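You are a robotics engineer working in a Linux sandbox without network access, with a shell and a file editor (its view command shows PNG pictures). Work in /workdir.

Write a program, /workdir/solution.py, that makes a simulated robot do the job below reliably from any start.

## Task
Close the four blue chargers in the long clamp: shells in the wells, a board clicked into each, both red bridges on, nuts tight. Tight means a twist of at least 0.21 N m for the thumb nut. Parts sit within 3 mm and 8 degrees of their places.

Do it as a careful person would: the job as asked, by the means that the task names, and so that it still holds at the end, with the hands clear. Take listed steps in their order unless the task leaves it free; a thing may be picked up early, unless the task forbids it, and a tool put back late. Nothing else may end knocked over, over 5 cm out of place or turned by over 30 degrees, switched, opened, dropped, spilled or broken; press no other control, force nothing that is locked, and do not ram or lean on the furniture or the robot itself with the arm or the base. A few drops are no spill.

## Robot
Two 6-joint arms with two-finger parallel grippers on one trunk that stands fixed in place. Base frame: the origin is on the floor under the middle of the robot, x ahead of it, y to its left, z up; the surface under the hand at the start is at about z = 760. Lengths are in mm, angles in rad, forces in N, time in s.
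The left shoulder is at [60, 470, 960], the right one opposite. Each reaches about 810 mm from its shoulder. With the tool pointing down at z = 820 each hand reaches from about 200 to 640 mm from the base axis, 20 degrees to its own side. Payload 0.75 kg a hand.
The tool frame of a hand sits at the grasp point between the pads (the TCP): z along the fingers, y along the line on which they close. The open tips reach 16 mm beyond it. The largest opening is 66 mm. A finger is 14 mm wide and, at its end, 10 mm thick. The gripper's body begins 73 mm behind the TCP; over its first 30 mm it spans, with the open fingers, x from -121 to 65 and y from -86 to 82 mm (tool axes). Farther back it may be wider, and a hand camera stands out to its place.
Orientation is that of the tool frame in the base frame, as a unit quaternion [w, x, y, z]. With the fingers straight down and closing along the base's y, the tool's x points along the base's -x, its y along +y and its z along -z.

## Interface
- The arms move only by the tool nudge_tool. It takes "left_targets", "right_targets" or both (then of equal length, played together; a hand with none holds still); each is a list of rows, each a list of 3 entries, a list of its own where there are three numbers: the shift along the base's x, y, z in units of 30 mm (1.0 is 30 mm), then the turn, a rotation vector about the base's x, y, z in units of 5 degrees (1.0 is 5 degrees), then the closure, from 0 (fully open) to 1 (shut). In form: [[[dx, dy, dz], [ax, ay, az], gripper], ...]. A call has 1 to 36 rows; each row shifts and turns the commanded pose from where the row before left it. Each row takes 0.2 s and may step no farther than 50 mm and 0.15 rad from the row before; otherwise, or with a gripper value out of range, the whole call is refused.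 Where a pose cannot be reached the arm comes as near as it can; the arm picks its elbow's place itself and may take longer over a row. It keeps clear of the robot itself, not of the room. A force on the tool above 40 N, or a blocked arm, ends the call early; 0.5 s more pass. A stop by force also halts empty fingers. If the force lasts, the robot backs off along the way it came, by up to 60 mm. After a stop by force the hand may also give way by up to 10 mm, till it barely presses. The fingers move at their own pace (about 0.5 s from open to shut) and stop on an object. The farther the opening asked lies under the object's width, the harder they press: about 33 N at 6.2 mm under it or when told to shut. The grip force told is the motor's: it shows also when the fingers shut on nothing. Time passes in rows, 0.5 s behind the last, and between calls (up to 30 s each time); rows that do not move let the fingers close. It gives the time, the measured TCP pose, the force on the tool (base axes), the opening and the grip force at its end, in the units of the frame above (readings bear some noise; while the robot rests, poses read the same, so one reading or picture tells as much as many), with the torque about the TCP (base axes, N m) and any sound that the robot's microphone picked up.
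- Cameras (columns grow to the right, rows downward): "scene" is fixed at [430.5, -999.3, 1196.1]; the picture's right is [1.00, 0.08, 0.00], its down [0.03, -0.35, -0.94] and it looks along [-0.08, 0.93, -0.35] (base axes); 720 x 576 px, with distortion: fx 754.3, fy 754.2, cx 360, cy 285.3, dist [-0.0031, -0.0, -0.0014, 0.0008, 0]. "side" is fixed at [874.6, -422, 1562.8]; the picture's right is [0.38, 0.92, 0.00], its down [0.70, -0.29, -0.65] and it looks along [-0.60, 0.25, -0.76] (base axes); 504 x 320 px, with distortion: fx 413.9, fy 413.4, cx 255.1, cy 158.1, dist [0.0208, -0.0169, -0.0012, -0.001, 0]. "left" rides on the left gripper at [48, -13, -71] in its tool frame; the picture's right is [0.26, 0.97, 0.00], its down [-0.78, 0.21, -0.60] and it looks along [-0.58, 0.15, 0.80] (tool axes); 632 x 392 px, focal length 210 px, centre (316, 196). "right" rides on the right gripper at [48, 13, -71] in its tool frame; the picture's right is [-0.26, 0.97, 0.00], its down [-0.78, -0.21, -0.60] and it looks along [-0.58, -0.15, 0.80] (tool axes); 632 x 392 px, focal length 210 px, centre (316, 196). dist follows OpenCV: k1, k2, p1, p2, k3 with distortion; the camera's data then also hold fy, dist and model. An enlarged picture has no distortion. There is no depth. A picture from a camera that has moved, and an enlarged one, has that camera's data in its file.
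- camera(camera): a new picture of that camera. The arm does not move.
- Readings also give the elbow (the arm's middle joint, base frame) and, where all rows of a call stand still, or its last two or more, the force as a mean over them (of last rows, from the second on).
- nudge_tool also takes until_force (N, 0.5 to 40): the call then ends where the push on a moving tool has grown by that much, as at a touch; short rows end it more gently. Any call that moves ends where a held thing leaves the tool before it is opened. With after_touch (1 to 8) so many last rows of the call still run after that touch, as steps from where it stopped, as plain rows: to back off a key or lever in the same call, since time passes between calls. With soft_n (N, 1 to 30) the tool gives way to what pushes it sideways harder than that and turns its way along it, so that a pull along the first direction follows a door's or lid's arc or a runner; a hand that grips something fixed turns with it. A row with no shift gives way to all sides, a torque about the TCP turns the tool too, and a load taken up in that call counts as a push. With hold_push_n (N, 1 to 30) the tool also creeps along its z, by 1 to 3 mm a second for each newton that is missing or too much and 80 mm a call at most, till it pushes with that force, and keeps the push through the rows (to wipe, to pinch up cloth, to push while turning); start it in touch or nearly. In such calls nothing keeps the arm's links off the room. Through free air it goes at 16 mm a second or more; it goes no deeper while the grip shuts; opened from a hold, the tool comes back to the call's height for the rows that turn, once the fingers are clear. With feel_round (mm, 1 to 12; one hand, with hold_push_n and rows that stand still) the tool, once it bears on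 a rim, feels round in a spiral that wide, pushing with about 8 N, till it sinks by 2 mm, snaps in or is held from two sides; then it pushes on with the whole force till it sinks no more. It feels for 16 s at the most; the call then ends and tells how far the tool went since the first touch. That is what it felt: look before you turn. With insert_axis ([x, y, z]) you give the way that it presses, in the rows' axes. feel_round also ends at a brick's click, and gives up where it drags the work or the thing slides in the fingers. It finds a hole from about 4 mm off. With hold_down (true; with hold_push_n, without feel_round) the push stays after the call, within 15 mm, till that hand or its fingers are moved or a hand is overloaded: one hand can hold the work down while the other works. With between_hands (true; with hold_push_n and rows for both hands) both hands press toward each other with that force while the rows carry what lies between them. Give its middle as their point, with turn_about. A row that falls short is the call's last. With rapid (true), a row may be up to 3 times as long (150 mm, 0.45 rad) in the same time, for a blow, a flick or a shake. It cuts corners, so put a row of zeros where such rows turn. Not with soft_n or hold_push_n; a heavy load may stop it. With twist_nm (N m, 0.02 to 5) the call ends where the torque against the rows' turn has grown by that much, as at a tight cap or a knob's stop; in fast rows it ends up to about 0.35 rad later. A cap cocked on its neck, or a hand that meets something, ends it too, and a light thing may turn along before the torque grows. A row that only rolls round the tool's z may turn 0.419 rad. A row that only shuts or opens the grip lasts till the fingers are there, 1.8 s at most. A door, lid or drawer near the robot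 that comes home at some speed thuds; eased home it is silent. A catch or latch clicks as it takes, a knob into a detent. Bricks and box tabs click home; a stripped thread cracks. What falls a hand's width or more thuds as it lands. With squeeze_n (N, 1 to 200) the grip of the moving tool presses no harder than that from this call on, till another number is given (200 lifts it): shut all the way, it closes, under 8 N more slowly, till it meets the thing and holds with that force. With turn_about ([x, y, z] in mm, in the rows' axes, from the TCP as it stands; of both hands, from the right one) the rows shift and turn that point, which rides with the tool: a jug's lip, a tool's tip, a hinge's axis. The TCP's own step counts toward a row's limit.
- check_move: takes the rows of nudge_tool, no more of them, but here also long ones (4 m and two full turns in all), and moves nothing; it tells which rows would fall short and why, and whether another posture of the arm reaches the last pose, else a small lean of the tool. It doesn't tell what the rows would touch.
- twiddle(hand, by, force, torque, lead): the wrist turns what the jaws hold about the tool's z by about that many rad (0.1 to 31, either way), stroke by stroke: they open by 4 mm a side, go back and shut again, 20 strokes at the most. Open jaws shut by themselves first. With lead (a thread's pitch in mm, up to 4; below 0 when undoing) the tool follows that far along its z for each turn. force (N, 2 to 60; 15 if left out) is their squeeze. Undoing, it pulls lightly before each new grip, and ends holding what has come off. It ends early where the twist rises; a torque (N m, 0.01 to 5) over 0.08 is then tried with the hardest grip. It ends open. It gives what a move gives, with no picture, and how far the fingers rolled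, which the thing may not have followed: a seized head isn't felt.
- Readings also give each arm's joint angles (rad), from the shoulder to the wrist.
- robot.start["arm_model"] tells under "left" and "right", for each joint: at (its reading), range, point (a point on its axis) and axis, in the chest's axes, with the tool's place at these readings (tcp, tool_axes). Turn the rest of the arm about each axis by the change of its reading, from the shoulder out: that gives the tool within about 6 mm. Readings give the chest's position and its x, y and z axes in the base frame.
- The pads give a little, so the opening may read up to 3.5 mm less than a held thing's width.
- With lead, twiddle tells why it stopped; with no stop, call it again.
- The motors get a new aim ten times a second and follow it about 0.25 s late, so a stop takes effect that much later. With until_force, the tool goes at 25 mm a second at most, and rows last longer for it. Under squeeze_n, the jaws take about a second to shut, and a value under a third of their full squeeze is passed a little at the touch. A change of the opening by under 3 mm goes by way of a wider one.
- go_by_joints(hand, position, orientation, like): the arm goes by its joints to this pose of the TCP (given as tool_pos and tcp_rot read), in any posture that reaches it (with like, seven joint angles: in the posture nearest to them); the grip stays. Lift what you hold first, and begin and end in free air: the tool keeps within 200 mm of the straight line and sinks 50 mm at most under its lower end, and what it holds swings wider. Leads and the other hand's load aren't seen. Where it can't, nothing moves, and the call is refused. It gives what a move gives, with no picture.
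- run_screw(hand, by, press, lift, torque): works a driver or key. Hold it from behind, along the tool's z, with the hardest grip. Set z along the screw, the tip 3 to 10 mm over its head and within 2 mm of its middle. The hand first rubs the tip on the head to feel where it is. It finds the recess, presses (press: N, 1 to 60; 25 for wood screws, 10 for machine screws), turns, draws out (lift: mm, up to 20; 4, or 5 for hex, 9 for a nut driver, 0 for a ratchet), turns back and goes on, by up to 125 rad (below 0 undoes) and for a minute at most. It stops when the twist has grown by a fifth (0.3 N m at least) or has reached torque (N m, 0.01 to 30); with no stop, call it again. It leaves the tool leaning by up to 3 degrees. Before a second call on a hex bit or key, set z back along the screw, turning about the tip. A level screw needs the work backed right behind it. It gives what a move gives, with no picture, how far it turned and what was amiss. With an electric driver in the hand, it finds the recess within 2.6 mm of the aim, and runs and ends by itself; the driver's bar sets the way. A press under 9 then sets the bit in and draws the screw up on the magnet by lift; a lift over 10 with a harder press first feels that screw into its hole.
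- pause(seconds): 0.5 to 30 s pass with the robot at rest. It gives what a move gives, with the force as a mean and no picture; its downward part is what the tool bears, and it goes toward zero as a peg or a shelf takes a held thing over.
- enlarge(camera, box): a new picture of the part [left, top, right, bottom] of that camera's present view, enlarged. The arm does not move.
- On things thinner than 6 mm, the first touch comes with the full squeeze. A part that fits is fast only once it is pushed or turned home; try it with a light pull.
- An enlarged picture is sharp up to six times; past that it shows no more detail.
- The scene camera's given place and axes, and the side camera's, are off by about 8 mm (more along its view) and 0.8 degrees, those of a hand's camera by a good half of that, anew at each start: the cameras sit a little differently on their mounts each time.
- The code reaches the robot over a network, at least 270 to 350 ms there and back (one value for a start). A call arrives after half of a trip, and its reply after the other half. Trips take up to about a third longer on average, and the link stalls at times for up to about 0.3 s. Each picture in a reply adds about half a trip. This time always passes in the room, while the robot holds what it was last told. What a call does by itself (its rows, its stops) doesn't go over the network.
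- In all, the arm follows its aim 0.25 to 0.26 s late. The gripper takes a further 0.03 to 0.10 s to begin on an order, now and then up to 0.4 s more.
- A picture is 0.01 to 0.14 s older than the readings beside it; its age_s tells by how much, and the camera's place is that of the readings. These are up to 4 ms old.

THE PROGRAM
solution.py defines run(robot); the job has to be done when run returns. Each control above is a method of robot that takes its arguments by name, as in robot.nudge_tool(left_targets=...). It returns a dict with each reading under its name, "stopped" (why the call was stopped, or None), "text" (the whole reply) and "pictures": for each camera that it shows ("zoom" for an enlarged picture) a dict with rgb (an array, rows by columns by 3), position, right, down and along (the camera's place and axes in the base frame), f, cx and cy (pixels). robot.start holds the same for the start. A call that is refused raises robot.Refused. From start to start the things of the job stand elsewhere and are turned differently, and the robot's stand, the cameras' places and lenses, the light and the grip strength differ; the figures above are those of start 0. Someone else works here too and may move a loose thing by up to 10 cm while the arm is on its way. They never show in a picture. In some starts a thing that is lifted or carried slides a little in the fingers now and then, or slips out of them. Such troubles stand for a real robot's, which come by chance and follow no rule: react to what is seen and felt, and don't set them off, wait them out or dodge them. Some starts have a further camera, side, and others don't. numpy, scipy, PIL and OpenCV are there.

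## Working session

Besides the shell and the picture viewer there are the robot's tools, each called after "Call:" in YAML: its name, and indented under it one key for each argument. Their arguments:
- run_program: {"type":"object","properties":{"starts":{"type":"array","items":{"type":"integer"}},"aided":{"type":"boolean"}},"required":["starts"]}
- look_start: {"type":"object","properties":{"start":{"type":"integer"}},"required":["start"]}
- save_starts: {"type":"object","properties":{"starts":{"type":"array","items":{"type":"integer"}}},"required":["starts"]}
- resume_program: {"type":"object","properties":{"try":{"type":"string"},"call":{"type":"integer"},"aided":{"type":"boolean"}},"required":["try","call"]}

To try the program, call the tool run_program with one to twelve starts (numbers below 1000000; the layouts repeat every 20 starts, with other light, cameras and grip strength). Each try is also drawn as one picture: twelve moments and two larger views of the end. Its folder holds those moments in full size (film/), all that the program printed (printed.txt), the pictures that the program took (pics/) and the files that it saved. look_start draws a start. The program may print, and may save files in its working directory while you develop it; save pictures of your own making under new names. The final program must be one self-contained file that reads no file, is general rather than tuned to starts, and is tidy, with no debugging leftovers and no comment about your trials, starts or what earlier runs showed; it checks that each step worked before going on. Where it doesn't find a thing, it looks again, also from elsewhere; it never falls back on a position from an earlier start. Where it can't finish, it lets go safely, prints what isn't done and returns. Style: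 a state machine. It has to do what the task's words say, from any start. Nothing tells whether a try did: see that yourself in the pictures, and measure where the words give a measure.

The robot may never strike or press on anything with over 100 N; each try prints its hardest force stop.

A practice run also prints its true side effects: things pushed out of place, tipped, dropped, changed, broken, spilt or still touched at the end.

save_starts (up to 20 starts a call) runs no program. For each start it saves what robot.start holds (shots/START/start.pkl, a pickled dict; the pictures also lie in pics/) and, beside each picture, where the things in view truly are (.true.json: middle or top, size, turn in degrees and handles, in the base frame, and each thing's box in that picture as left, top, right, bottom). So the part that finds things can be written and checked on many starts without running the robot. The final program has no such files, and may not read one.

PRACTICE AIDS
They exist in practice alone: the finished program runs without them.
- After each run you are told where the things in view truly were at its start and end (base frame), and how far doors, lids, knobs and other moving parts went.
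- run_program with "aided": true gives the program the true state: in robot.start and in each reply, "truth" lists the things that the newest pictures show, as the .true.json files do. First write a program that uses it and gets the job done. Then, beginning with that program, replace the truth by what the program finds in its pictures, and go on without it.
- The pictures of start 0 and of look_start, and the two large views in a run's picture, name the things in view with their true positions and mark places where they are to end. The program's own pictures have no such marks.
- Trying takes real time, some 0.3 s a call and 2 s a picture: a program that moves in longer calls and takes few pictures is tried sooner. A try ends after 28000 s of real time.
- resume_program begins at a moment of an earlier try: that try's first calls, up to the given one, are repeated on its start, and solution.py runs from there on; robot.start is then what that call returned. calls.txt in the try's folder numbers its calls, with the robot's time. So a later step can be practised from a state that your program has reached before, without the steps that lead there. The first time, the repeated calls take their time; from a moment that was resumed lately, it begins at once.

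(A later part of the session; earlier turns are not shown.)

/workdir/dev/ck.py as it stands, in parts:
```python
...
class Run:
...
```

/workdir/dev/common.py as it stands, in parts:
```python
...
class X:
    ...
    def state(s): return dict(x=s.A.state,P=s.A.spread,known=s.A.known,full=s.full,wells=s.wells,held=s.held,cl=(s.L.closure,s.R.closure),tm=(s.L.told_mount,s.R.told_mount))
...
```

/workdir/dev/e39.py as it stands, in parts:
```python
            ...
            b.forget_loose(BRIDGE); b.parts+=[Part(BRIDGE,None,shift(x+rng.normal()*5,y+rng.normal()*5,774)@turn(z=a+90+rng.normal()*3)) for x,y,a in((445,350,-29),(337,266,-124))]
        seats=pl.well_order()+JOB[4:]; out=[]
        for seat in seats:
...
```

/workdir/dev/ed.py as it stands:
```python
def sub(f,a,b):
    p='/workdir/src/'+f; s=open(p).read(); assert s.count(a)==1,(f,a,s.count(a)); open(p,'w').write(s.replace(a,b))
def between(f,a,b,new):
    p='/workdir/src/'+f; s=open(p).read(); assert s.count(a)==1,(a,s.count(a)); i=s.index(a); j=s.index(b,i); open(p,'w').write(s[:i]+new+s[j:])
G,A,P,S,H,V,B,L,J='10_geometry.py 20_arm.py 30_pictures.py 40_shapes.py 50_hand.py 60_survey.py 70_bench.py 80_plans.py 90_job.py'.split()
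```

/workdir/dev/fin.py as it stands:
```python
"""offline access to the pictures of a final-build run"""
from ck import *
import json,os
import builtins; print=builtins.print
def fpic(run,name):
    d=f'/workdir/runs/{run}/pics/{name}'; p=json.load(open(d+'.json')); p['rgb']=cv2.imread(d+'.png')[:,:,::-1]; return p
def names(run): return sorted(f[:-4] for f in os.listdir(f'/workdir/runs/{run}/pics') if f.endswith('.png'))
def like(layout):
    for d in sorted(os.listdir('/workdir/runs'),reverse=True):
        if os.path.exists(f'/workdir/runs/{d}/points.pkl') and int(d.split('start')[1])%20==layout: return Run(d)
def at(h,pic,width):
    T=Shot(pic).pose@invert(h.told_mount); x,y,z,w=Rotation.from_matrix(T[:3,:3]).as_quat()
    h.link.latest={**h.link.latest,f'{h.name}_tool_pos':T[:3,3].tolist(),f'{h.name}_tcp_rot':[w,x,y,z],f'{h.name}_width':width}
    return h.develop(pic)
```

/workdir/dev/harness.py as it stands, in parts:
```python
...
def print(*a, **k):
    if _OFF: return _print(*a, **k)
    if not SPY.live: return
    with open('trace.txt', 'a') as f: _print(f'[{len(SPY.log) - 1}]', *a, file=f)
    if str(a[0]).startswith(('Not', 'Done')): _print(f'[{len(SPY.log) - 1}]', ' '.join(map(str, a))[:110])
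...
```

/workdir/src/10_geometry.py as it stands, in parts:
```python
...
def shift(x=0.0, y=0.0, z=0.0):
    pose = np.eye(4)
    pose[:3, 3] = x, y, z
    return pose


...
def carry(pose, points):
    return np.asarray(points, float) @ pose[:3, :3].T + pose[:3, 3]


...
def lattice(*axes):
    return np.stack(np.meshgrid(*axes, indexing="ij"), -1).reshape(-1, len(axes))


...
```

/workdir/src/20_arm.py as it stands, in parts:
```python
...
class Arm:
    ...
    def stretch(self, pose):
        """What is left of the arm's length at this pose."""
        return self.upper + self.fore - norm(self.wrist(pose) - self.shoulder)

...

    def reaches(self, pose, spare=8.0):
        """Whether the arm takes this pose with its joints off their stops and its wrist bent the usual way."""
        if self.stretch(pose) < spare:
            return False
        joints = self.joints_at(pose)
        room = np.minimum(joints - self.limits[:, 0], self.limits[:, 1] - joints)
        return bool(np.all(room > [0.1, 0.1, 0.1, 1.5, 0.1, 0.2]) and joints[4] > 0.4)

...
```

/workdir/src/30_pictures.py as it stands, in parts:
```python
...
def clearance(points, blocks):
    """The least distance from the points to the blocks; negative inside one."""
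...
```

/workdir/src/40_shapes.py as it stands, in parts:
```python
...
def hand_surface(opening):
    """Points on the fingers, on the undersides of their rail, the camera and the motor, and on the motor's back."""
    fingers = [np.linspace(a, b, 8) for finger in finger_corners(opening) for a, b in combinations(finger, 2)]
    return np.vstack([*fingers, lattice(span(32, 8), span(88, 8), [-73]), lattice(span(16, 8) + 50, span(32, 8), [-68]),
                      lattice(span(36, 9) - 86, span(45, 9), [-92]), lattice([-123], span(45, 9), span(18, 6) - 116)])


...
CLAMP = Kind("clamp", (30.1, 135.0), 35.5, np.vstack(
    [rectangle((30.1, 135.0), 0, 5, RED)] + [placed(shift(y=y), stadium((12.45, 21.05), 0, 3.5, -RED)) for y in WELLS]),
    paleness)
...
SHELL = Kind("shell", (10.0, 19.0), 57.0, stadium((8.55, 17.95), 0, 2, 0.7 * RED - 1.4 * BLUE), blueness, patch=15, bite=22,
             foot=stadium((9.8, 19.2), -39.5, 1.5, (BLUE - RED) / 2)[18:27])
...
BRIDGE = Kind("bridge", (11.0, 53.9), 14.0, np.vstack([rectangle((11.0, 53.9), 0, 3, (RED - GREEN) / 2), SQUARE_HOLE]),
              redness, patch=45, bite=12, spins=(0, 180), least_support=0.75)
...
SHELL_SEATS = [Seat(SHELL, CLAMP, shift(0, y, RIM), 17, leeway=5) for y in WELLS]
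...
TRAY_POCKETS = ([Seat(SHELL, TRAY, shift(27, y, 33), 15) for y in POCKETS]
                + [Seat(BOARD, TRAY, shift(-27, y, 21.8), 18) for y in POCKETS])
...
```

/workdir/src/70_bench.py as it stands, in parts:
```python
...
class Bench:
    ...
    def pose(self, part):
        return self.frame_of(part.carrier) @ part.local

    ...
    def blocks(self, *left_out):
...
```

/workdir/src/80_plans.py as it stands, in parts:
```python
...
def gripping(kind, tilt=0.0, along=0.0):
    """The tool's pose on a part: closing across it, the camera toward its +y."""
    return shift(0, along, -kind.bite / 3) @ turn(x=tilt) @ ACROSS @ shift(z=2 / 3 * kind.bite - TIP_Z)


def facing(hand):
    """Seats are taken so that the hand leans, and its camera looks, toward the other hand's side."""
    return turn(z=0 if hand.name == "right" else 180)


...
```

```bash
cd /workdir/dev; cat > e40.py <<'E'
from fin import *
for nm,a,b in (('046_start1149',252,266),('039_start1009',0,0),('033_start169',258,270),('031_start169',250,259)):
    r=Run(nm); print(nm)
    for i in range(a,b):
        n,k,rep=r.log[i]
        if 'left_tool_pos' in rep: print(i,rep['left_tool_pos'],'F',rep['left_contact_force'],'T',rep['left_ft_torque'],'w',rep['left_width'],np.round(rep['left_joint angles'],2),(rep['stopped'] or '')[:20])
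E
python3 e40.py; grep -A8 "== 3 shell right" ../runs/034_start187/trace.txt | cut -c1-220
```

```text
046_start1149
252 [463.8, -75.6, 835.3] F [-1.6, 2.9, 2.0] T [0.1, 0.1, -0.09] w 19.7 [0.8  1.06 0.   0.71 0.58 0.94 2.22] 
253 [463.6, -75.8, 834.9] F [2.9, -2.0, 2.4] T [0.16, 0.09, -0.09] w 19.7 [0.8  1.07 0.   0.72 0.59 0.94 2.21] 
254 [464.1, -73.0, 831.8] F [-8.3, 7.8, 1.0] T [-0.14, -0.1, 0.09] w 19.7 [0.8  1.07 0.   0.72 0.59 0.94 2.21] 
255 [465.0, -74.1, 830.6] F [3.6, -4.0, 0.6] T [0.16, 0.11, -0.17] w 19.7 [0.8  1.07 0.   0.72 0.59 0.92 2.2 ] 
256 [465.4, -74.5, 830.5] F [1.3, -0.3, 1.7] T [0.17, 0.05, -0.13] w 19.7 [0.8  1.07 0.   0.73 0.59 0.92 2.2 ] 
257 [465.6, -74.5, 829.2] F [0.6, -1.6, 1.7] T [0.12, 0.09, -0.07] w 19.7 [0.8  1.07 0.   0.73 0.6  0.92 2.2 ] 
258 [465.1, -74.2, 823.9] F [-8.6, 8.8, 1.0] T [-0.04, -0.09, 0.07] w 19.7 [0.8  1.08 0.   0.72 0.6  0.92 2.2 ] 
259 [464.9, -74.1, 820.9] F [-5.8, 5.9, 0.8] T [0.13, 0.08, -0.1] w 19.7 [0.8  1.09 0.   0.72 0.6  0.92 2.19] 
260 [465.0, -74.3, 819.9] F [-3.0, 2.9, 2.4] T [0.12, 0.13, -0.08] w 19.7 [0.8  1.09 0.   0.72 0.6  0.91 2.19] 
261 [465.7, -75.2, 819.4] F [-4.3, 4.0, 4.5] T [0.13, 0.07, -0.13] w 19.7 [0.8  1.09 0.   0.72 0.6  0.91 2.19] 
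262 [466.0, -75.9, 819.4] F [-0.1, 0.5, 5.7] T [0.16, 0.12, -0.14] w 19.7 [0.8  1.09 0.   0.72 0.6  0.9  2.19] 
263 [466.1, -76.3, 819.3] F [-1.7, 4.2, 8.8] T [0.37, 0.12, -0.09] w 19.7 [0.8  1.09 0.   0.72 0.61 0.9  2.19] 
264 [466.1, -76.6, 819.4] F [-0.1, -1.0, -0.4] T [-0.03, -0.13, 0.06] w 30.4 [0.8  1.09 0.   0.72 0.6  0.9  2.18] stopped in row 1 (le
265 [466.3, -76.5, 819.4] F [7.8, -7.1, 0.9] T [0.1, 0.03, -0.14] w 32.9 [0.8  1.09 0.   0.72 0.6  0.9  2.18] 
039_start1009
033_start169
258 [464.8, -77.1, 819.6] F [-1.1, 1.9, 9.6] T [-0.01, -0.12, 0.13] w 31.9 [0.8  1.09 0.   0.71 0.61 0.91 2.18] 
259 [465.3, -77.3, 829.5] F [-2.4, 1.9, -2.7] T [-0.14, -0.09, 0.11] w 33.1 [0.8  1.09 0.   0.68 0.58 0.95 2.22] 
260 [465.7, -77.0, 839.2] F [10.0, -9.3, -2.8] T [-0.15, -0.12, 0.11] w 33.1 [0.8  1.08 0.   0.68 0.57 0.96 2.22] 
261 [463.9, -76.4, 849.6] F [7.5, -6.7, -2.6] T [-0.09, -0.17, 0.08] w 33.1 [0.8  1.05 0.   0.69 0.57 0.97 2.23] 
262 [462.9, -75.8, 860.1] F [0.0, 0.0, -3.4] T [-0.11, -0.08, 0.1] w 33.1 [0.8  1.04 0.   0.69 0.57 0.99 2.24] 
264 [295.8, 299.5, 1087.8] F [4.1, -3.9, 1.8] T [-0.17, -0.12, 0.03] w 33.1 [ 0.58 -0.24  0.    1.74  0.07  1.62  0.38] 
265 [295.1, 300.2, 1087.3] F [3.6, -3.0, 0.9] T [-0.12, -0.11, 0.01] w 33.1 [ 0.58 -0.24  0.    1.74  0.07  1.62  0.38] 
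267 [294.9, 300.5, 1087.3] F [1.8, -1.7, 1.0] T [-0.07, -0.07, 0.03] w 33.1 [ 0.58 -0.24  0.    1.74  0.06  1.62  0.38] 
268 [294.8, 300.6, 1087.3] F [2.9, -1.5, 0.7] T [-0.05, -0.11, 0.02] w 33.1 [ 0.58 -0.24  0.    1.74  0.06  1.62  0.38] 
269 [294.7, 300.7, 1087.4] F [2.5, -2.5, 0.2] T [-0.09, -0.1, -0.01] w 33.1 [ 0.58 -0.24  0.    1.74  0.06  1.62  0.38] 
031_start169
250 [298.6, 303.2, 1077.0] F [0.0, 0.1, -0.5] T [0.01, 0.01, -0.03] w 65.8 [ 0.61 -0.22  0.    1.76 -0.    1.61  0.35] 
251 [298.6, 303.2, 1077.0] F [0.0, 0.0, -0.1] T [0.02, -0.01, 0.01] w 65.8 [ 0.61 -0.22  0.    1.76 -0.    1.61  0.35] 
252 [298.6, 303.2, 1077.0] F [-0.1, 1.6, 0.5] T [-0.02, 0.03, 0.02] w 65.8 [ 0.61 -0.22  0.    1.76 -0.    1.61  0.35] 
253 [298.6, 303.2, 1077.0] F [0.1, 0.4, -0.3] T [0.0, -0.01, 0.05] w 65.8 [ 0.61 -0.22  0.    1.76 -0.    1.61  0.35] 
254 [298.6, 303.2, 1077.0] F [-0.1, -0.4, -0.2] T [0.03, -0.03, -0.01] w 65.8 [ 0.61 -0.22  0.    1.76 -0.    1.61  0.35] 
255 [298.6, 303.2, 1077.0] F [-0.2, -0.3, -0.1] T [0.02, -0.02, -0.03] w 65.8 [ 0.61 -0.22  0.    1.76 -0.    1.61  0.35] 
256 [298.6, 303.2, 1077.0] F [0.3, -0.5, 0.5] T [0.0, -0.01, 0.0] w 65.8 [ 0.61 -0.22  0.    1.76 -0.    1.61  0.35] 
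257 [298.6, 303.2, 1077.0] F [0.4, 0.5, -0.5] T [0.02, 0.02, -0.03] w 65.8 [ 0.61 -0.22  0.    1.76 -0.    1.61  0.35] 
258 [298.6, 303.2, 1077.0] F [0.2, -0.2, 0.0] T [-0.02, 0.01, 0.02] w 65.8 [ 0.61 -0.22  0.    1.76 -0.    1.61  0.35] 
[281] == 3 shell right cost 36 tilt 32 along -1 from (483 42 822) to clamp (0 101 26)
[284]    confirm p37 shell True s1.00/46 moved (0.1 -0.0 0.7 0.0 0.1 0.3) at (27.2 -91.0 33.4) 
[294]    lower n9 met=False [-0.6 0.1 z12.8 F2] [-1.0 -1.1 z7.0 F2] [-1.4 -1.3 z5.6 F1] [0.1 -0.7 z6.0 F1] [0.3 -1.0 z2.7 F2] [1.4 0.7 z2.9 F2] [-1.3 -0.5 z-0.8 F3]
[301]    zoom (0.1 0.0 0.1 0.5 0.1 -0.2)
[301]    load p39 True s1.00/46 slid (0.2 -0.2 0.0 -0.5 0.2 -0.2) w19.6 
[319]    lower n18 met=True [-0.7 0.5 z25.2 F2] [0.2 -0.5 z23.3 F2] [0.4 -0.8 z20.4 F2] [0.8 -1.0 z17.2 F3] [0.9 0.2 z16.4 F4] [1.2 1.3 z16.1 F6] [1.3 1.5 z15.6 F12]
[323] Trouble: the shell stopped 6 mm over its seat.
[326]    zoom (0.3 0.2 0.7 -0.5 -0.3 0.1)
[326]    load p41 True s1.00/46 slid (0.4 -0.2 1.1 0.1 -0.3 0.2) w19.6 
```

```bash
cd /workdir/dev; cat > /tmp/e.py <<'E'
from ed import *
sub(S,"lattice([-123], span","lattice([-127], span")
sub(A,"def reaches(self, pose, spare=8.0):","def reaches(self, pose):")
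sub(A,"if self.stretch(pose) < spare:","if self.stretch(pose) < 4:")
E
PYTHONPATH=. python3 /tmp/e.py; grep -n "reaches(" ../src/*.py | grep -v "reaches=" ; sed 's/pl.well_order()+JOB\[4:\]/pl.well_order()/' e39.py > e41.py; (time python3 e41.py 1 16 6 > /tmp/a.txt 2>&1 &  python3 e41.py 2 10 7 > /tmp/b.txt 2>&1; wait); cat /tmp/a.txt /tmp/b.txt
```

```text
../src/20_arm.py:96:    def reaches(self, pose):
../src/80_plans.py:39:        if not (hand.reaches(tool) and hand.reaches(lifted)):
6 0     r0 r16 r36 l44r36 5s
6 1     r4 r20 r40 l44r40 6s
6 2     r4 r20 r36 l48r36 5s
6 3     r0 r20 r36 l48r36 4s
6 4     r4 r20 r36 FAILshell1 4s
6 5     r4 r20 r36 l40r36 7s
6 6     r0 r12 r32 l40r32 6s
6 7     r4 r20 r40 FAILshell1 5s
6 8     r0 r16 r36 FAILshell1 5s
6 9     r0 r12 r32 l44r32 6s
6 10     r0 r16 r36 l52r36 5s
6 11     r0 r20 r36 l44r36 6s
6 12     r0 r16 r36 l40r36 7s
6 13     r0 r16 r36 FAILshell1 7s
6 14     r0 r20 r36 l40r36 7s
6 15     r4 r20 r36 FAILshell1 5s
7 0 rot r28(57) l8r28(57) l40r0 l40 15s
7 1 rot l36r0 l36r0 l36r0 l36 16s
7 2 rot l40r0 l40r0 l40r0 l40 15s
7 3 rot l36r0 l36r0 l36r0 l36 18s
7 4 rot r28 l4r28 l4r28 l40 20s
7 5 rot r32(68) l8r32(68) l8r32(68) FAILshell1 21s
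7 6 rot r32 l4r32 l4r32 l40 18s
7 7     FAILshell4 FAILshell4 FAILshell4 FAILshell4 30s
7 8     FAILshell4 FAILshell4 FAILshell4 FAILshell4 30s
7 9 rot r32 l4r32 l4r32 l40 18s
real	1m31.334s
user	1m18.799s
sys	0m0.151s
```

```bash
cd /workdir/dev; cat > e42.py <<'E'
from fin import *
def sample_job(lay,seed,t):
    rng=np.random.default_rng(seed); r=like(lay); k=min(k for k in r.points if k[1]=='choose'); job=r.job(k[0]); b=job.bench
    for i in range(t): d=rng.normal(size=3)*[7,7,2]; e=rng.normal(size=2)*4
    if t: b.atlas.state[27:30]+=d; b.atlas.state[24:26]+=e; print('tray',d.round(1),'clamp',e.round(1))
    return job
def why(job,hand,pose,tilt,part):
    b=job.bench; tool=pose@facing(hand)@gripping(SHELL,tilt); bl=b.blocks(part); P=carry(tool,hand_surface(SHELL.opening))
    cs=[clearance(P,[x]) for x in bl]; i=int(np.argmin(cs)); pts=[clearance([p],[bl[i]]) for p in P]; j=int(np.argmin(pts))
    return f's{hand.stretch(shift(z=35)@tool):.0f}/{hand.stretch(tool):.0f} room {cs[i]:.0f} blk{bl[i].half.round().astype(int).tolist()} pt{hand_surface(SHELL.opening)[j].round().astype(int).tolist()} low{P[:,2].min():.0f}'
for t in (0,4,8):
    job=sample_job(6,1,t); b=job.bench; sh=sorted([p for p in b.parts if p.kind is SHELL],key=lambda p:p.local[1,3])
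    for p,s in zip(sh[:3],SHELL_SEATS): p.carrier,p.local=s.carrier,s.local
    print(b.pose(sh[3])[:3,3],b.atlas.pose(CLAMP)[:3,3],[b.pose(p)[:2,3].round() for p in b.parts if p.kind is BRIDGE])
    for tilt in range(32,61,4): print(' L',tilt,'|',why(job,job.left,b.pose(sh[3]),tilt,sh[3]),'|',why(job,job.left,b.pose(TRAY_POCKETS[2])@shift(z=3.5),tilt,sh[3]))
    for tilt in range(32,49,4): print(' R',tilt,'|',why(job,job.right,b.pose(TRAY_POCKETS[2]),tilt,sh[3]),'|',why(job,job.right,b.pose(SHELL_SEATS[3])@shift(z=5),tilt,sh[3]))
job=sample_job(7,2,7); b=job.bench; sh=sorted([p for p in b.parts if p.kind is SHELL],key=lambda p:p.local[1,3]); print(b.pose(sh[0])[:3,3],b.atlas.pose(CLAMP)[:3,3])
for tilt in range(28,53,4): print(' L',tilt,'|',why(job,job.left,b.pose(SHELL_SEATS[0])@shift(z=5),tilt,sh[0]))
for tilt in range(24,49,4): print(' R',tilt,'|',why(job,job.right,b.pose(sh[0]),tilt,sh[0]),*[why(job,job.right,b.pose(s)@shift(z=5),tilt,sh[0])[8:] for s in SHELL_SEATS[:3]],sep=' | ')
E
python3 e42.py
```

```text
[538.52  61.62 822.  ] [ 517.14 -338.68  795.5 ] [array([379., -35.]), array([397., 115.])]
 L 32 | s29/32 room 14 blk[53, 125, 14] pt[-1, 16, 15] low802 | s-0/2 room 17 blk[53, 125, 14] pt[-1, 16, 15] low806
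 L 36 | s35/37 room 14 blk[53, 125, 14] pt[-1, 16, 15] low803 | s6/9 room 18 blk[53, 125, 14] pt[-1, 16, 15] low806
 L 40 | s41/42 room 15 blk[53, 125, 14] pt[-1, 16, 15] low803 | s13/14 room 18 blk[8, 18, 20] pt[-11, 31, -11] low807
 L 44 | s46/47 room 15 blk[53, 125, 14] pt[-1, 16, 15] low797 | s19/20 room 18 blk[8, 18, 20] pt[-11, 31, -11] low801
 L 48 | s50/51 room 16 blk[8, 18, 20] pt[-11, 31, -11] low786 | s24/24 room 17 blk[8, 18, 20] pt[-11, 31, -11] low790
 L 52 | s54/54 room 15 blk[8, 18, 20] pt[-11, 31, -11] low776 | s29/29 room 16 blk[8, 18, 20] pt[-20, 43, -36] low779
 L 56 | s57/56 room 15 blk[8, 18, 20] pt[-10, 37, -23] low765 | s33/32 room 13 blk[8, 18, 20] pt[-20, 43, -36] low768
 L 60 | s60/58 room 14 blk[8, 18, 20] pt[-10, 37, -23] low754 | s36/34 room 10 blk[8, 18, 20] pt[-20, 43, -36] low758
 R 32 | s11/14 room 14 blk[53, 125, 14] pt[-1, 16, 15] low802 | s138/141 room 12 blk[30, 135, 18] pt[-1, 16, 15] low807
 R 36 | s20/22 room 14 blk[53, 125, 14] pt[-1, 16, 15] low803 | s136/139 room 12 blk[30, 135, 18] pt[-1, 16, 15] low807
 R 40 | s28/30 room 9 blk[8, 18, 20] pt[-113, -45, -92] low803 | s135/138 room 13 blk[30, 135, 18] pt[-1, 16, 15] low808
 R 44 | s35/36 room 2 blk[8, 18, 20] pt[-104, -45, -92] low797 | s134/135 room 13 blk[30, 135, 18] pt[-1, 16, 15] low802
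 R 48 | s42/43 room -2 blk[53, 125, 14] pt[-122, -45, -92] low786 | s132/133 room 14 blk[30, 135, 18] pt[-1, 16, 15] low791
tray [ 4.2  0.3 -0.6] clamp [-3.1 -1. ]
[543.6   61.54 822.  ] [ 514.01 -339.71  795.5 ] [array([379., -35.]), array([397., 115.])]
 L 32 | s24/27 room 14 blk[53, 125, 14] pt[-1, 16, 15] low802 | s-5/-2 room 17 blk[53, 125, 14] pt[-1, 16, 15] low806
 L 36 | s30/32 room 14 blk[53, 125, 14] pt[-1, 16, 15] low803 | s2/4 room 18 blk[53, 125, 14] pt[-1, 16, 15] low806
 L 40 | s35/37 room 15 blk[53, 125, 14] pt[-1, 16, 15] low803 | s8/10 room 18 blk[8, 18, 20] pt[-11, 31, -11] low807
 L 44 | s40/41 room 15 blk[53, 125, 14] pt[-1, 16, 15] low797 | s14/15 room 18 blk[8, 18, 20] pt[-11, 31, -11] low801
 L 48 | s44/45 room 16 blk[8, 18, 20] pt[-11, 31, -11] low786 | s19/19 room 17 blk[8, 18, 20] pt[-11, 31, -11] low790
 L 52 | s48/48 room 15 blk[8, 18, 20] pt[-11, 31, -11] low776 | s23/23 room 16 blk[8, 18, 20] pt[-20, 43, -36] low779
 L 56 | s51/50 room 15 blk[8, 18, 20] pt[-10, 37, -23] low765 | s27/27 room 13 blk[8, 18, 20] pt[-20, 43, -36] low768
 L 60 | s54/52 room 14 blk[8, 18, 20] pt[-10, 37, -23] low754 | s30/29 room 10 blk[8, 18, 20] pt[-20, 43, -36] low758
 R 32 | s9/11 room 14 blk[53, 125, 14] pt[-1, 16, 15] low802 | s140/144 room 12 blk[30, 135, 18] pt[-1, 16, 15] low807
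 R 36 | s17/19 room 14 blk[53, 125, 14] pt[-1, 16, 15] low803 | s139/142 room 12 blk[30, 135, 18] pt[-1, 16, 15] low807
 R 40 | s25/27 room 9 blk[8, 18, 20] pt[-113, -45, -92] low803 | s138/140 room 13 blk[30, 135, 18] pt[-1, 16, 15] low808
 R 44 | s33/34 room 2 blk[8, 18, 20] pt[-104, -45, -92] low797 | s137/138 room 13 blk[30, 135, 18] pt[-1, 16, 15] low802
 R 48 | s40/40 room -2 blk[53, 125, 14] pt[-122, -45, -92] low786 | s135/136 room 14 blk[30, 135, 18] pt[-1, 16, 15] low791
tray [ 4.6 -3.6 -3.3] clamp [0.7 0.4]
[548.13  55.9  822.  ] [ 517.81 -338.25  795.5 ] [array([379., -35.]), array([397., 115.])]
 L 32 | s13/15 room 14 blk[53, 125, 14] pt[-1, 16, 15] low802 | s-14/-11 room 17 blk[53, 125, 14] pt[-1, 16, 15] low806
 L 36 | s18/20 room 14 blk[53, 125, 14] pt[-1, 16, 15] low803 | s-8/-5 room 18 blk[53, 125, 14] pt[-1, 16, 15] low806
 L 40 | s23/24 room 15 blk[53, 125, 14] pt[-1, 16, 15] low803 | s-2/-0 room 18 blk[8, 18, 20] pt[-11, 31, -11] low807
 L 44 | s27/28 room 15 blk[53, 125, 14] pt[-1, 16, 15] low797 | s3/5 room 18 blk[8, 18, 20] pt[-11, 31, -11] low801
 L 48 | s31/31 room 16 blk[8, 18, 20] pt[-11, 31, -11] low786 | s8/9 room 17 blk[8, 18, 20] pt[-11, 31, -11] low790
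 L 52 | s34/34 room 15 blk[8, 18, 20] pt[-11, 31, -11] low776 | s12/12 room 16 blk[8, 18, 20] pt[-20, 43, -36] low779
 L 56 | s37/36 room 15 blk[8, 18, 20] pt[-10, 37, -23] low765 | s16/15 room 13 blk[8, 18, 20] pt[-20, 43, -36] low768
 L 60 | s39/38 room 14 blk[8, 18, 20] pt[-10, 37, -23] low754 | s19/17 room 10 blk[8, 18, 20] pt[-20, 43, -36] low758
 R 32 | s14/17 room 14 blk[53, 125, 14] pt[-1, 16, 15] low802 | s137/140 room 12 blk[30, 135, 18] pt[-1, 16, 15] low807
 R 36 | s23/25 room 14 blk[53, 125, 14] pt[-1, 16, 15] low803 | s136/139 room 12 blk[30, 135, 18] pt[-1, 16, 15] low807
 R 40 | s32/33 room 9 blk[8, 18, 20] pt[-113, -45, -92] low803 | s135/137 room 13 blk[30, 135, 18] pt[-1, 16, 15] low808
 R 44 | s39/41 room 2 blk[8, 18, 20] pt[-104, -45, -92] low797 | s133/135 room 13 blk[30, 135, 18] pt[-1, 16, 15] low802
 R 48 | s47/47 room -2 blk[53, 125, 14] pt[-122, -45, -92] low786 | s132/132 room 14 blk[30, 135, 18] pt[-1, 16, 15] low791
tray [5.9 0.9 2.2] clamp [2.9 0.8]
[486.6   48.13 822.  ] [ 466.03 -182.49  795.5 ]
 L 28 | s-11/-8 room 11 blk[30, 135, 18] pt[-1, 16, 15] low806
 L 32 | s-1/2 room 12 blk[30, 135, 18] pt[-1, 16, 15] low807
 L 36 | s8/10 room 10 blk[10, 19, 28] pt[-127, -9, -98] low807
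 L 40 | s17/19 room 2 blk[10, 19, 28] pt[-127, -9, -110] low808
 L 44 | s25/26 room -2 blk[10, 19, 28] pt[-127, -9, -116] low802
 L 48 | s32/33 room -9 blk[10, 19, 28] pt[-127, -18, -128] low791
 L 52 | s39/39 room -9 blk[10, 19, 28] pt[-127, -18, -128] low780
 R | 24 | | | s-10/-7 room 9 blk[4, 4, 25] pt[-127, -27, -98] low802 | oom 11 blk[30, 135, 18] pt[-1, 16, 15] low806 |  room 11 blk[30, 135, 18] pt[-1, 16, 15] low806 |  room 11 blk[30, 135, 18] pt[-1, 16, 15] low806
 R | 28 | | | s-1/2 room 2 blk[4, 4, 25] pt[-127, -27, -98] low802 | room 3 blk[4, 4, 25] pt[-127, 0, -98] low806 |  room 11 blk[30, 135, 18] pt[-1, 16, 15] low806 |  room 11 blk[30, 135, 18] pt[-1, 16, 15] low806
 R | 32 | | | s8/10 room -2 blk[4, 4, 25] pt[-127, -27, -110] low802 |  room -2 blk[4, 4, 25] pt[-127, 0, -104] low807 |  room 12 blk[30, 135, 18] pt[-1, 16, 15] low807 |  room 12 blk[30, 135, 18] pt[-1, 16, 15] low807
 R | 36 | | | s16/18 room -2 blk[4, 4, 25] pt[-127, -27, -104] low803 |  room -3 blk[4, 4, 25] pt[-127, 0, -104] low807 |  room 12 blk[30, 135, 18] pt[-1, 16, 15] low807 |  room 12 blk[30, 135, 18] pt[-1, 16, 15] low807
 R | 40 | | | s24/26 room -2 blk[4, 4, 25] pt[-127, -27, -104] low803 |  room -3 blk[4, 4, 25] pt[-127, 0, -104] low808 |  room 9 blk[4, 4, 25] pt[-59, 0, -92] low808 |  room 13 blk[30, 135, 18] pt[-1, 16, 15] low808
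 R | 44 | | | s32/33 room -2 blk[4, 4, 25] pt[-127, -27, -104] low797 |  room -3 blk[4, 4, 25] pt[-127, 0, -104] low802 |  room 6 blk[4, 4, 25] pt[-50, 0, -92] low802 |  room 13 blk[30, 135, 18] pt[-1, 16, 15] low802
 R | 48 | | | s38/39 room -9 blk[30, 135, 18] pt[-122, -45, -92] low786 |  room -4 blk[30, 135, 18] pt[-122, -18, -92] low791 |  room -4 blk[30, 135, 18] pt[-122, -18, -92] low791 |  room 14 blk[30, 135, 18] pt[-1, 16, 15] low791
```

```bash
cd /workdir; ls; wc -l src/*.py; cat src/80_plans.py
```

```text
__pycache__
dev
old
pics
runs
shots
solution.py
src
start0
tmp
   94 src/10_geometry.py
  242 src/20_arm.py
  203 src/30_pictures.py
  154 src/40_shapes.py
  139 src/50_hand.py
   40 src/60_survey.py
  245 src/70_bench.py
  144 src/80_plans.py
  443 src/90_job.py
 1704 total
# ------------------------------------------------------------------ choosing hands and grips

HOVER = 26.0                # a held part waits this far over the mouth of its seat
TILTS = range(0, 53, 4)     # a hand reaches farther with its fingers leaning outward
RELAY_COST, SETBACK_COST = 14.0, 30.0       # in degrees of tilt

Plan = namedtuple("Plan", "cost hand part spin grip seat")


def gripping(kind, tilt=0.0, along=0.0):
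    """The tool's pose on a part: closing across it, the camera toward its +y."""
    return shift(0, along, -kind.bite / 3) @ turn(x=tilt) @ ACROSS @ shift(z=2 / 3 * kind.bite - TIP_Z)


def facing(hand):
    """Seats are taken so that the hand leans, and its camera looks, toward the other hand's side."""
    return turn(z=0 if hand.name == "right" else 180)


def tipping(height, start, end):
    """The tool's way as it tips a part about a point at this height over the mat, from one lean to another."""
    return [shift(z=height) @ turn(*lean) @ ACROSS @ shift(-TIP_X, 0, 5 - TIP_Z) for lean in np.linspace(start, end, 6)]


# A bridge falls flat once it is past its tipping point; a nut is first stood on its rim and then set on its boss.
RIGHTINGS = {EDGEWISE_BRIDGE: [tipping(17, (0, 0), (0, 42))],
             EDGEWISE_NUT: [tipping(14, (30, 0), (-46, 0))],
             UPTURNED_NUT: [tipping(height, (30, 0), (-46, 0)) for height in (10.5, 14)]}


class Planner:
    def __init__(self, bench, right, left):
        self.bench, self.right, self.left = bench, right, left
        self.setbacks = Counter()       # how often a hand has failed to reach a seat with a grip

    def strain(self, hand, tool, kind, blocks):
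        """What speaks against a pose of the tool: infinite if it is out of reach or meets something."""
        lifted = shift(z=35) @ tool
        if not (hand.reaches(tool) and hand.reaches(lifted)):
            return np.inf
        room = clearance(carry(tool, hand_surface(kind.opening)), blocks)
        return 4 * max(6 - room, 0) + 0.8 * max(22 - hand.stretch(lifted), 0) if room > -2 else np.inf

    def end_strain(self, hand, seat, grip, blocks):
        tool = self.bench.pose(seat) @ shift(z=seat.leeway) @ facing(hand) @ grip
        return self.strain(hand, tool, seat.kind, blocks) + SETBACK_COST * self.setbacks[hand, seat, grip.tobytes()]

    def discourage(self, plan):
        self.setbacks[plan.hand, plan.seat, plan.grip.tobytes()] += 1

    def moves(self, hand, part, seats):
        """The ways in which one hand can bring a part to one of the seats."""
        kind, pose, blocks = part.kind, self.bench.pose(part), self.bench.blocks(part)
        spins = [turn(z=spin) @ facing(hand) for spin in kind.spins]
        for tilt in TILTS:
            ways = []
            for along in (0, -15, 15, -30, 30) if kind is BRIDGE else (0,):
                grip = gripping(kind, tilt, along)
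                starts = [self.strain(hand, pose @ spin @ grip, kind, blocks)
                          + abs(wrap(heading(pose @ spin @ facing(hand)))) / 100 for spin in spins]
                for seat in seats if min(starts) < np.inf else ():
                    if not (tilt and seat in NUT_SEATS):
                        cost = tilt + abs(along) / 2 + min(starts) + self.end_strain(hand, seat, grip, blocks)
                        ways += [Plan(cost, hand, part, spins[np.argmin(starts)], grip, seat)] * int(cost < np.inf)
            yield from ways
            if len({way.seat for way in ways if way.cost < tilt + 6}) == len(seats):
                return

    def onward_cost(self, rest, seat):
        stand_in = Part(rest.kind, rest.carrier, rest.local)
        return min((way.cost for way in self.moves(self.right, stand_in, [seat])), default=np.inf)

    def bare_spots(self, kind, *near):
        """The places on the mat with room for a part, the nearest first."""
        roomy, blocks = {(x, y) for x, y, room in self.bench.spots if room > kind.half[1] + 12}, self.bench.blocks()
        return (spot for spot in sorted(roomy, key=lambda spot: norm(np.subtract(spot, near)))
                if clearance([(*spot, TABLE)], blocks) > kind.half[1] + 6)

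    def rests(self, kind):
        """Where a part can be left for another grip."""
        seats = [rest for rest in RESTS if rest.kind is kind and self.bench.located(rest)]
        if kind in (BRIDGE, NUT):
            nearest = self.bare_spots(kind, 300, -200 if kind is NUT else 0)
            seats += [Seat(kind, None, shift(x, y, TABLE + kind.height), 0) for x, y in islice(nearest, 4)]
        return [rest for rest in seats if not self.bench.occupant(rest)]

    def turning_places(self, hand, part):
        """Places on the bare mat where the hand has room to right a fallen part."""
        kind, blocks = part.kind, self.bench.blocks(part)
        for (x, y), yaw in product(islice(self.bare_spots(kind, 300, -300 * hand.side), 0, 40, 2), range(0, 360, 30)):
            place = shift(x, y, TABLE) @ turn(z=yaw)
            tools = [place @ facing(hand) @ tool for tool in RIGHTINGS[kind][0]]
            if all(self.strain(hand, tool, kind, blocks) == 0 for tool in tools):
                yield Seat(kind, None, place @ shift(z=kind.height), 0)

    def salvage(self, seat):
        """The best move that brings a fallen part to where it can be righted; None if there is none."""
        fallen = [part for part in self.bench.parts if part.kind in FALLEN.get(seat.kind, ())]
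        ways = [way for hand, part in product((self.right, self.left), fallen)
                for place in islice(self.turning_places(hand, part), 3) for way in self.moves(hand, part, [place])]
        return min(ways, key=lambda way: way.cost, default=None)

    def route(self, seat):
        """The best next move toward filling the seat, directly or by way of a rest; None if there is none."""
        spares = self.bench.spares(seat)
        ways = [way for hand in (self.right, self.left)[:1 + (seat.kind is SHELL)] for part in spares
                for way in self.moves(hand, part, [seat])]
        if spares and min((way.cost for way in ways), default=np.inf) > 24:
            onward = {rest: self.onward_cost(rest, seat) for rest in self.rests(seat.kind) if rest is not seat}
            rests = [rest for rest, cost in onward.items() if cost < np.inf]
            for hand, part in product((self.left, self.right), spares if rests else ()):
                if hand is self.left or part.carrier is None:
                    ways += [way._replace(cost=RELAY_COST + max(way.cost, onward[way.seat]) + way.cost / 10)
                             for way in self.moves(hand, part, rests)]
        return min(ways, key=lambda way: way.cost) if ways else self.salvage(seat)

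    def detour(self, plan, seat):
        """The plan for a part that is already held, changed to end at a rest on its way to the seat; or None."""
        blocks = self.bench.blocks(plan.part)
        ways = [plan._replace(cost=self.end_strain(plan.hand, rest, plan.grip, blocks) + self.onward_cost(rest, seat),
                              seat=rest) for rest in self.rests(seat.kind) if rest is not seat]
        return min((way for way in ways if way.cost < np.inf), key=lambda way: way.cost, default=None)

    def forecast(self, seats):
        """The cost of filling these seats in this order."""
        parts, fitted, total = self.bench.parts, self.bench.fitted, 0.0
        self.bench.parts, self.bench.fitted = [replace(part) for part in parts], []
        for seat in seats:
            for _ in range(3):
                plan = self.route(seat)
                total += plan.cost if plan else 1000
                if plan:
                    plan.part.carrier, plan.part.local = plan.seat.carrier, plan.seat.local
                if plan and plan.seat is seat:
                    self.bench.fitted.append(plan.part)
                    break
        self.bench.parts, self.bench.fitted = parts, fitted
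        return total

    def well_order(self):
        """A leaning hand wants empty wells behind it, but the well nearest the tray may be needed as a rest."""
        return min((SHELL_SEATS, SHELL_SEATS[1:] + SHELL_SEATS[:1]), key=self.forecast)
```

```bash
cd /workdir; cat src/50_hand.py; cat dev/e41.py dev/e42.py
```

```text
# ------------------------------------------------------------------ a hand and its camera


class Hand(Arm):
    """An arm with the camera that rides on it."""

    def __init__(self, link, name):
        super().__init__(link, name)
        self.told_mount = invert(self.told) @ Shot(link.robot.start["pictures"][name]).pose
        self.mount = self.told_mount
        self.load = None

    def placing(self, pose):
        """The tool's pose that puts the load at this pose."""
        return pose @ invert(self.load.local)

    def check_hold(self):
        if self.opening < self.load.kind.half[0]:
            part, self.load = self.load, None
            raise Trouble(f"the {part.kind.name} has slipped out of the fingers")

    def holds_askew(self):
        """Whether the load's axis is too far from the wrist's to be turned about it."""
        return lean_of(self.load.local @ DOWN) > 5 or norm(self.load.local[:2, 3]) > 3.5

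    def picture(self):
        return self.link.call("camera", camera=self.name)["pictures"][self.name]

    def close_up(self, pixel):
        """A shot of what lies round this pixel, three times enlarged."""
        x, y = np.clip(pixel, [105, 65], [525, 325]).astype(int).tolist()
        reply = self.link.call("enlarge", camera=self.name, box=[x - 105, y - 65, x + 105, y + 65])
        return self.develop(reply["pictures"]["zoom"])

    def develop(self, picture):
        shot = Shot(picture)
        shot.hand, shot.joints = self, self.joints_at(shot.pose @ invert(self.told_mount))
        self.situate(shot)
        for body in finger_corners(self.opening):
            shot.cover(carry(shot.tool, body))
        return shot

    def situate(self, shot):
        shot.tool = self.pose_at(shot.joints + self.offsets)
        shot.pose = shot.tool @ self.mount

    def find_mount(self, pictures):
        """How the camera truly sits on the hand, from the fingers in these pictures."""
        shot = Shot(pictures[0])
        shot.rgb = np.mean([60 * np.log(p["rgb"] + np.float32(10)) for p in pictures], axis=0)
        shot.pose = self.told_mount
        model = finger_outline(self.opening)
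        moves = moves_about(shot.pose, span(10, 1), span(10, 1), span(20, 2), [0], [0], [0])
        tool = shot.search(model, np.eye(4), moves)
        fit = shot.fit(model, tool, shot.pose, [3, 3, 6, 0.25, 0.25, 0.25], expected=np.eye(4))
        return fit._replace(pose=invert(fit.pose) @ self.told_mount)


class Atlas:
    """A Kalman filter over both arms' joint offsets, their cameras' mounts and the two fixtures' places."""

    SLOTS = {"right": np.arange(12), "left": np.arange(12, 24), "clamp": np.arange(24, 27), "tray": np.arange(27, 30)}
    OFFSET_SPREAD = [1.0, 1.0, 1.0, 2.5, 2.5, 2.5]
    FIT_SPREAD = [0.3, 0.3, 0.4, 0.1, 0.15, 0.05]
    DRIFT = 0.1     # degrees of offset that a radian of joint travel may bring

    def __init__(self, hands):
        self.hands, self.known, self.seen_at = hands, set(), {}
        self.state = np.zeros(30)
        self.spread = np.diag(np.square((self.OFFSET_SPREAD + [3, 3, 6, 0.25, 0.25, 0.25]) * 2 + [100, 100, 30] * 2))

    def pose(self, fixture, state=None):
        x, y, yaw = (self.state if state is None else state)[self.SLOTS[fixture.name]]
        return shift(x, y, TABLE + fixture.height) @ turn(z=yaw)

    def reset(self, slots, values, covariance):
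        self.state[slots] = values
        self.spread[slots], self.spread[:, slots] = 0, 0
        self.spread[np.ix_(slots, slots)] = covariance
        self.publish()

    def set_mount(self, hand, fit):
        self.reset(self.SLOTS[hand.name][6:], as_vector(invert(hand.told_mount) @ fit.pose), invert(fit.information))

    def set_place(self, fixture, pose):
        self.reset(self.SLOTS[fixture.name], [*pose[:2, 3], heading(pose)], np.diag(np.square([60, 60, 20])))
        self.known.add(fixture)

    def loosen(self, fixture):
        """Allows for a loose fixture's having been nudged."""
        slots = self.SLOTS[fixture.name]
        self.spread[slots, slots] += np.square([3, 3, 1.5])

    def publish(self):
        for hand in self.hands:
            own = self.state[self.SLOTS[hand.name]]
            hand.offsets, hand.mount = np.radians(own[:6]), hand.told_mount @ as_pose(own[6:])

    def linearise(self, shot, fixture, pose, state):
        """How far from the given pose the fixture should appear in the shot, and the slopes of that."""
        hand, slots = shot.hand, self.SLOTS[shot.hand.name]

        def apparent(values):
            camera = hand.pose_at(shot.joints + np.radians(values[slots[:6]])) @ hand.told_mount
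            camera = camera @ as_pose(values[slots[6:]])
            return as_vector(invert(pose) @ shot.pose @ invert(camera) @ self.pose(fixture, values))

        here, slopes = apparent(state), np.zeros((6, 30))
        for slot in (*slots, *self.SLOTS[fixture.name]):
            slopes[:, slot] = (apparent(state + 0.01 * np.eye(30)[slot]) - here) / 0.01
        return here, slopes

    def doubt(self, shot, fixture):
        """The covariance of where the fixture will appear in the shot."""
        slots = self.SLOTS[shot.hand.name][:6]
        travel = abs(shot.joints - self.seen_at.get(shot.hand.name, shot.joints)).sum()
        self.spread[slots, slots] += self.DRIFT ** 2 * travel
        self.seen_at[shot.hand.name] = shot.joints
        slopes = self.linearise(shot, fixture, self.pose(fixture), self.state)[1]
        return slopes @ self.spread @ slopes.T + np.diag(np.square(self.FIT_SPREAD))

    def learn(self, shot, fixture, fit):
        """Takes in a fit of the fixture, unless it is too far from what was expected."""
        noise = 4 * invert(fit.information) + np.diag(np.square(self.FIT_SPREAD))
        state = self.state
        for _ in range(3):
            here, slopes = self.linearise(shot, fixture, fit.pose, state)
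            surprise = slopes @ (state - self.state) - here
            weights = invert(slopes @ self.spread @ slopes.T + noise)
            gain = self.spread @ slopes.T @ weights
            state = self.state + gain @ surprise
        if surprise @ weights @ surprise > 60:
            return False
        self.state, self.spread = state, self.spread - gain @ slopes @ self.spread
        self.publish()
        shot.hand.situate(shot)
        return True


"""planner Monte Carlo"""
from fin import *
import ck,time
rng=np.random.default_rng(int(sys.argv[1])); N=int(sys.argv[2])
for lay in map(int,sys.argv[3:]):
    r=like(lay); k=min(k for k in r.points if k[1]=='choose')
    for t in range(N):
        t0=time.time(); job=r.job(k[0]); b,pl=job.bench,job.planner
        if t:
            b.atlas.state[27:30]+=rng.normal(size=3)*[7,7,2]; b.atlas.state[24:26]+=rng.normal(size=2)*4
        if lay==9:
            b.forget_loose(BRIDGE); b.parts+=[Part(BRIDGE,None,shift(x+rng.normal()*5,y+rng.normal()*5,774)@turn(z=a+90+rng.normal()*3)) for x,y,a in((445,350,-29),(337,266,-124))]
        seats=pl.well_order(); out=[]
        for seat in seats:
            s=''
            for _ in range(4):
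                p=pl.route(seat)
                if not p: s+='FAIL'+seat.kind.name+str(len(b.spares(seat))); break
                s+=f'{p.hand.name[0]}{180-lean_of(p.grip):.0f}'+(f'({p.cost:.0f})' if p.cost>180-lean_of(p.grip)+25 and p.seat is seat else '')
                p.part.carrier,p.part.local=p.seat.carrier,p.seat.local
                if p.seat is seat: b.fitted.append(p.part); break
            out.append(s)
        print(lay,t,'rot' if seats[0] is not JOB[0] else '   ',*out,f'{time.time()-t0:.0f}s',flush=True)
from fin import *
def sample_job(lay,seed,t):
    rng=np.random.default_rng(seed); r=like(lay); k=min(k for k in r.points if k[1]=='choose'); job=r.job(k[0]); b=job.bench
    for i in range(t): d=rng.normal(size=3)*[7,7,2]; e=rng.normal(size=2)*4
    if t: b.atlas.state[27:30]+=d; b.atlas.state[24:26]+=e; print('tray',d.round(1),'clamp',e.round(1))
    return job
def why(job,hand,pose,tilt,part):
    b=job.bench; tool=pose@facing(hand)@gripping(SHELL,tilt); bl=b.blocks(part); P=carry(tool,hand_surface(SHELL.opening))
    cs=[clearance(P,[x]) for x in bl]; i=int(np.argmin(cs)); pts=[clearance([p],[bl[i]]) for p in P]; j=int(np.argmin(pts))
    return f's{hand.stretch(shift(z=35)@tool):.0f}/{hand.stretch(tool):.0f} room {cs[i]:.0f} blk{bl[i].half.round().astype(int).tolist()} pt{hand_surface(SHELL.opening)[j].round().astype(int).tolist()} low{P[:,2].min():.0f}'
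for t in (0,4,8):
    job=sample_job(6,1,t); b=job.bench; sh=sorted([p for p in b.parts if p.kind is SHELL],key=lambda p:p.local[1,3])
    for p,s in zip(sh[:3],SHELL_SEATS): p.carrier,p.local=s.carrier,s.local
    print(b.pose(sh[3])[:3,3],b.atlas.pose(CLAMP)[:3,3],[b.pose(p)[:2,3].round() for p in b.parts if p.kind is BRIDGE])
    for tilt in range(32,61,4): print(' L',tilt,'|',why(job,job.left,b.pose(sh[3]),tilt,sh[3]),'|',why(job,job.left,b.pose(TRAY_POCKETS[2])@shift(z=3.5),tilt,sh[3]))
    for tilt in range(32,49,4): print(' R',tilt,'|',why(job,job.right,b.pose(TRAY_POCKETS[2]),tilt,sh[3]),'|',why(job,job.right,b.pose(SHELL_SEATS[3])@shift(z=5),tilt,sh[3]))
job=sample_job(7,2,7); b=job.bench; sh=sorted([p for p in b.parts if p.kind is SHELL],key=lambda p:p.local[1,3]); print(b.pose(sh[0])[:3,3],b.atlas.pose(CLAMP)[:3,3])
for tilt in range(28,53,4): print(' L',tilt,'|',why(job,job.left,b.pose(SHELL_SEATS[0])@shift(z=5),tilt,sh[0]))
for tilt in range(24,49,4): print(' R',tilt,'|',why(job,job.right,b.pose(sh[0]),tilt,sh[0]),*[why(job,job.right,b.pose(s)@shift(z=5),tilt,sh[0])[8:] for s in SHELL_SEATS[:3]],sep=' | ')
```

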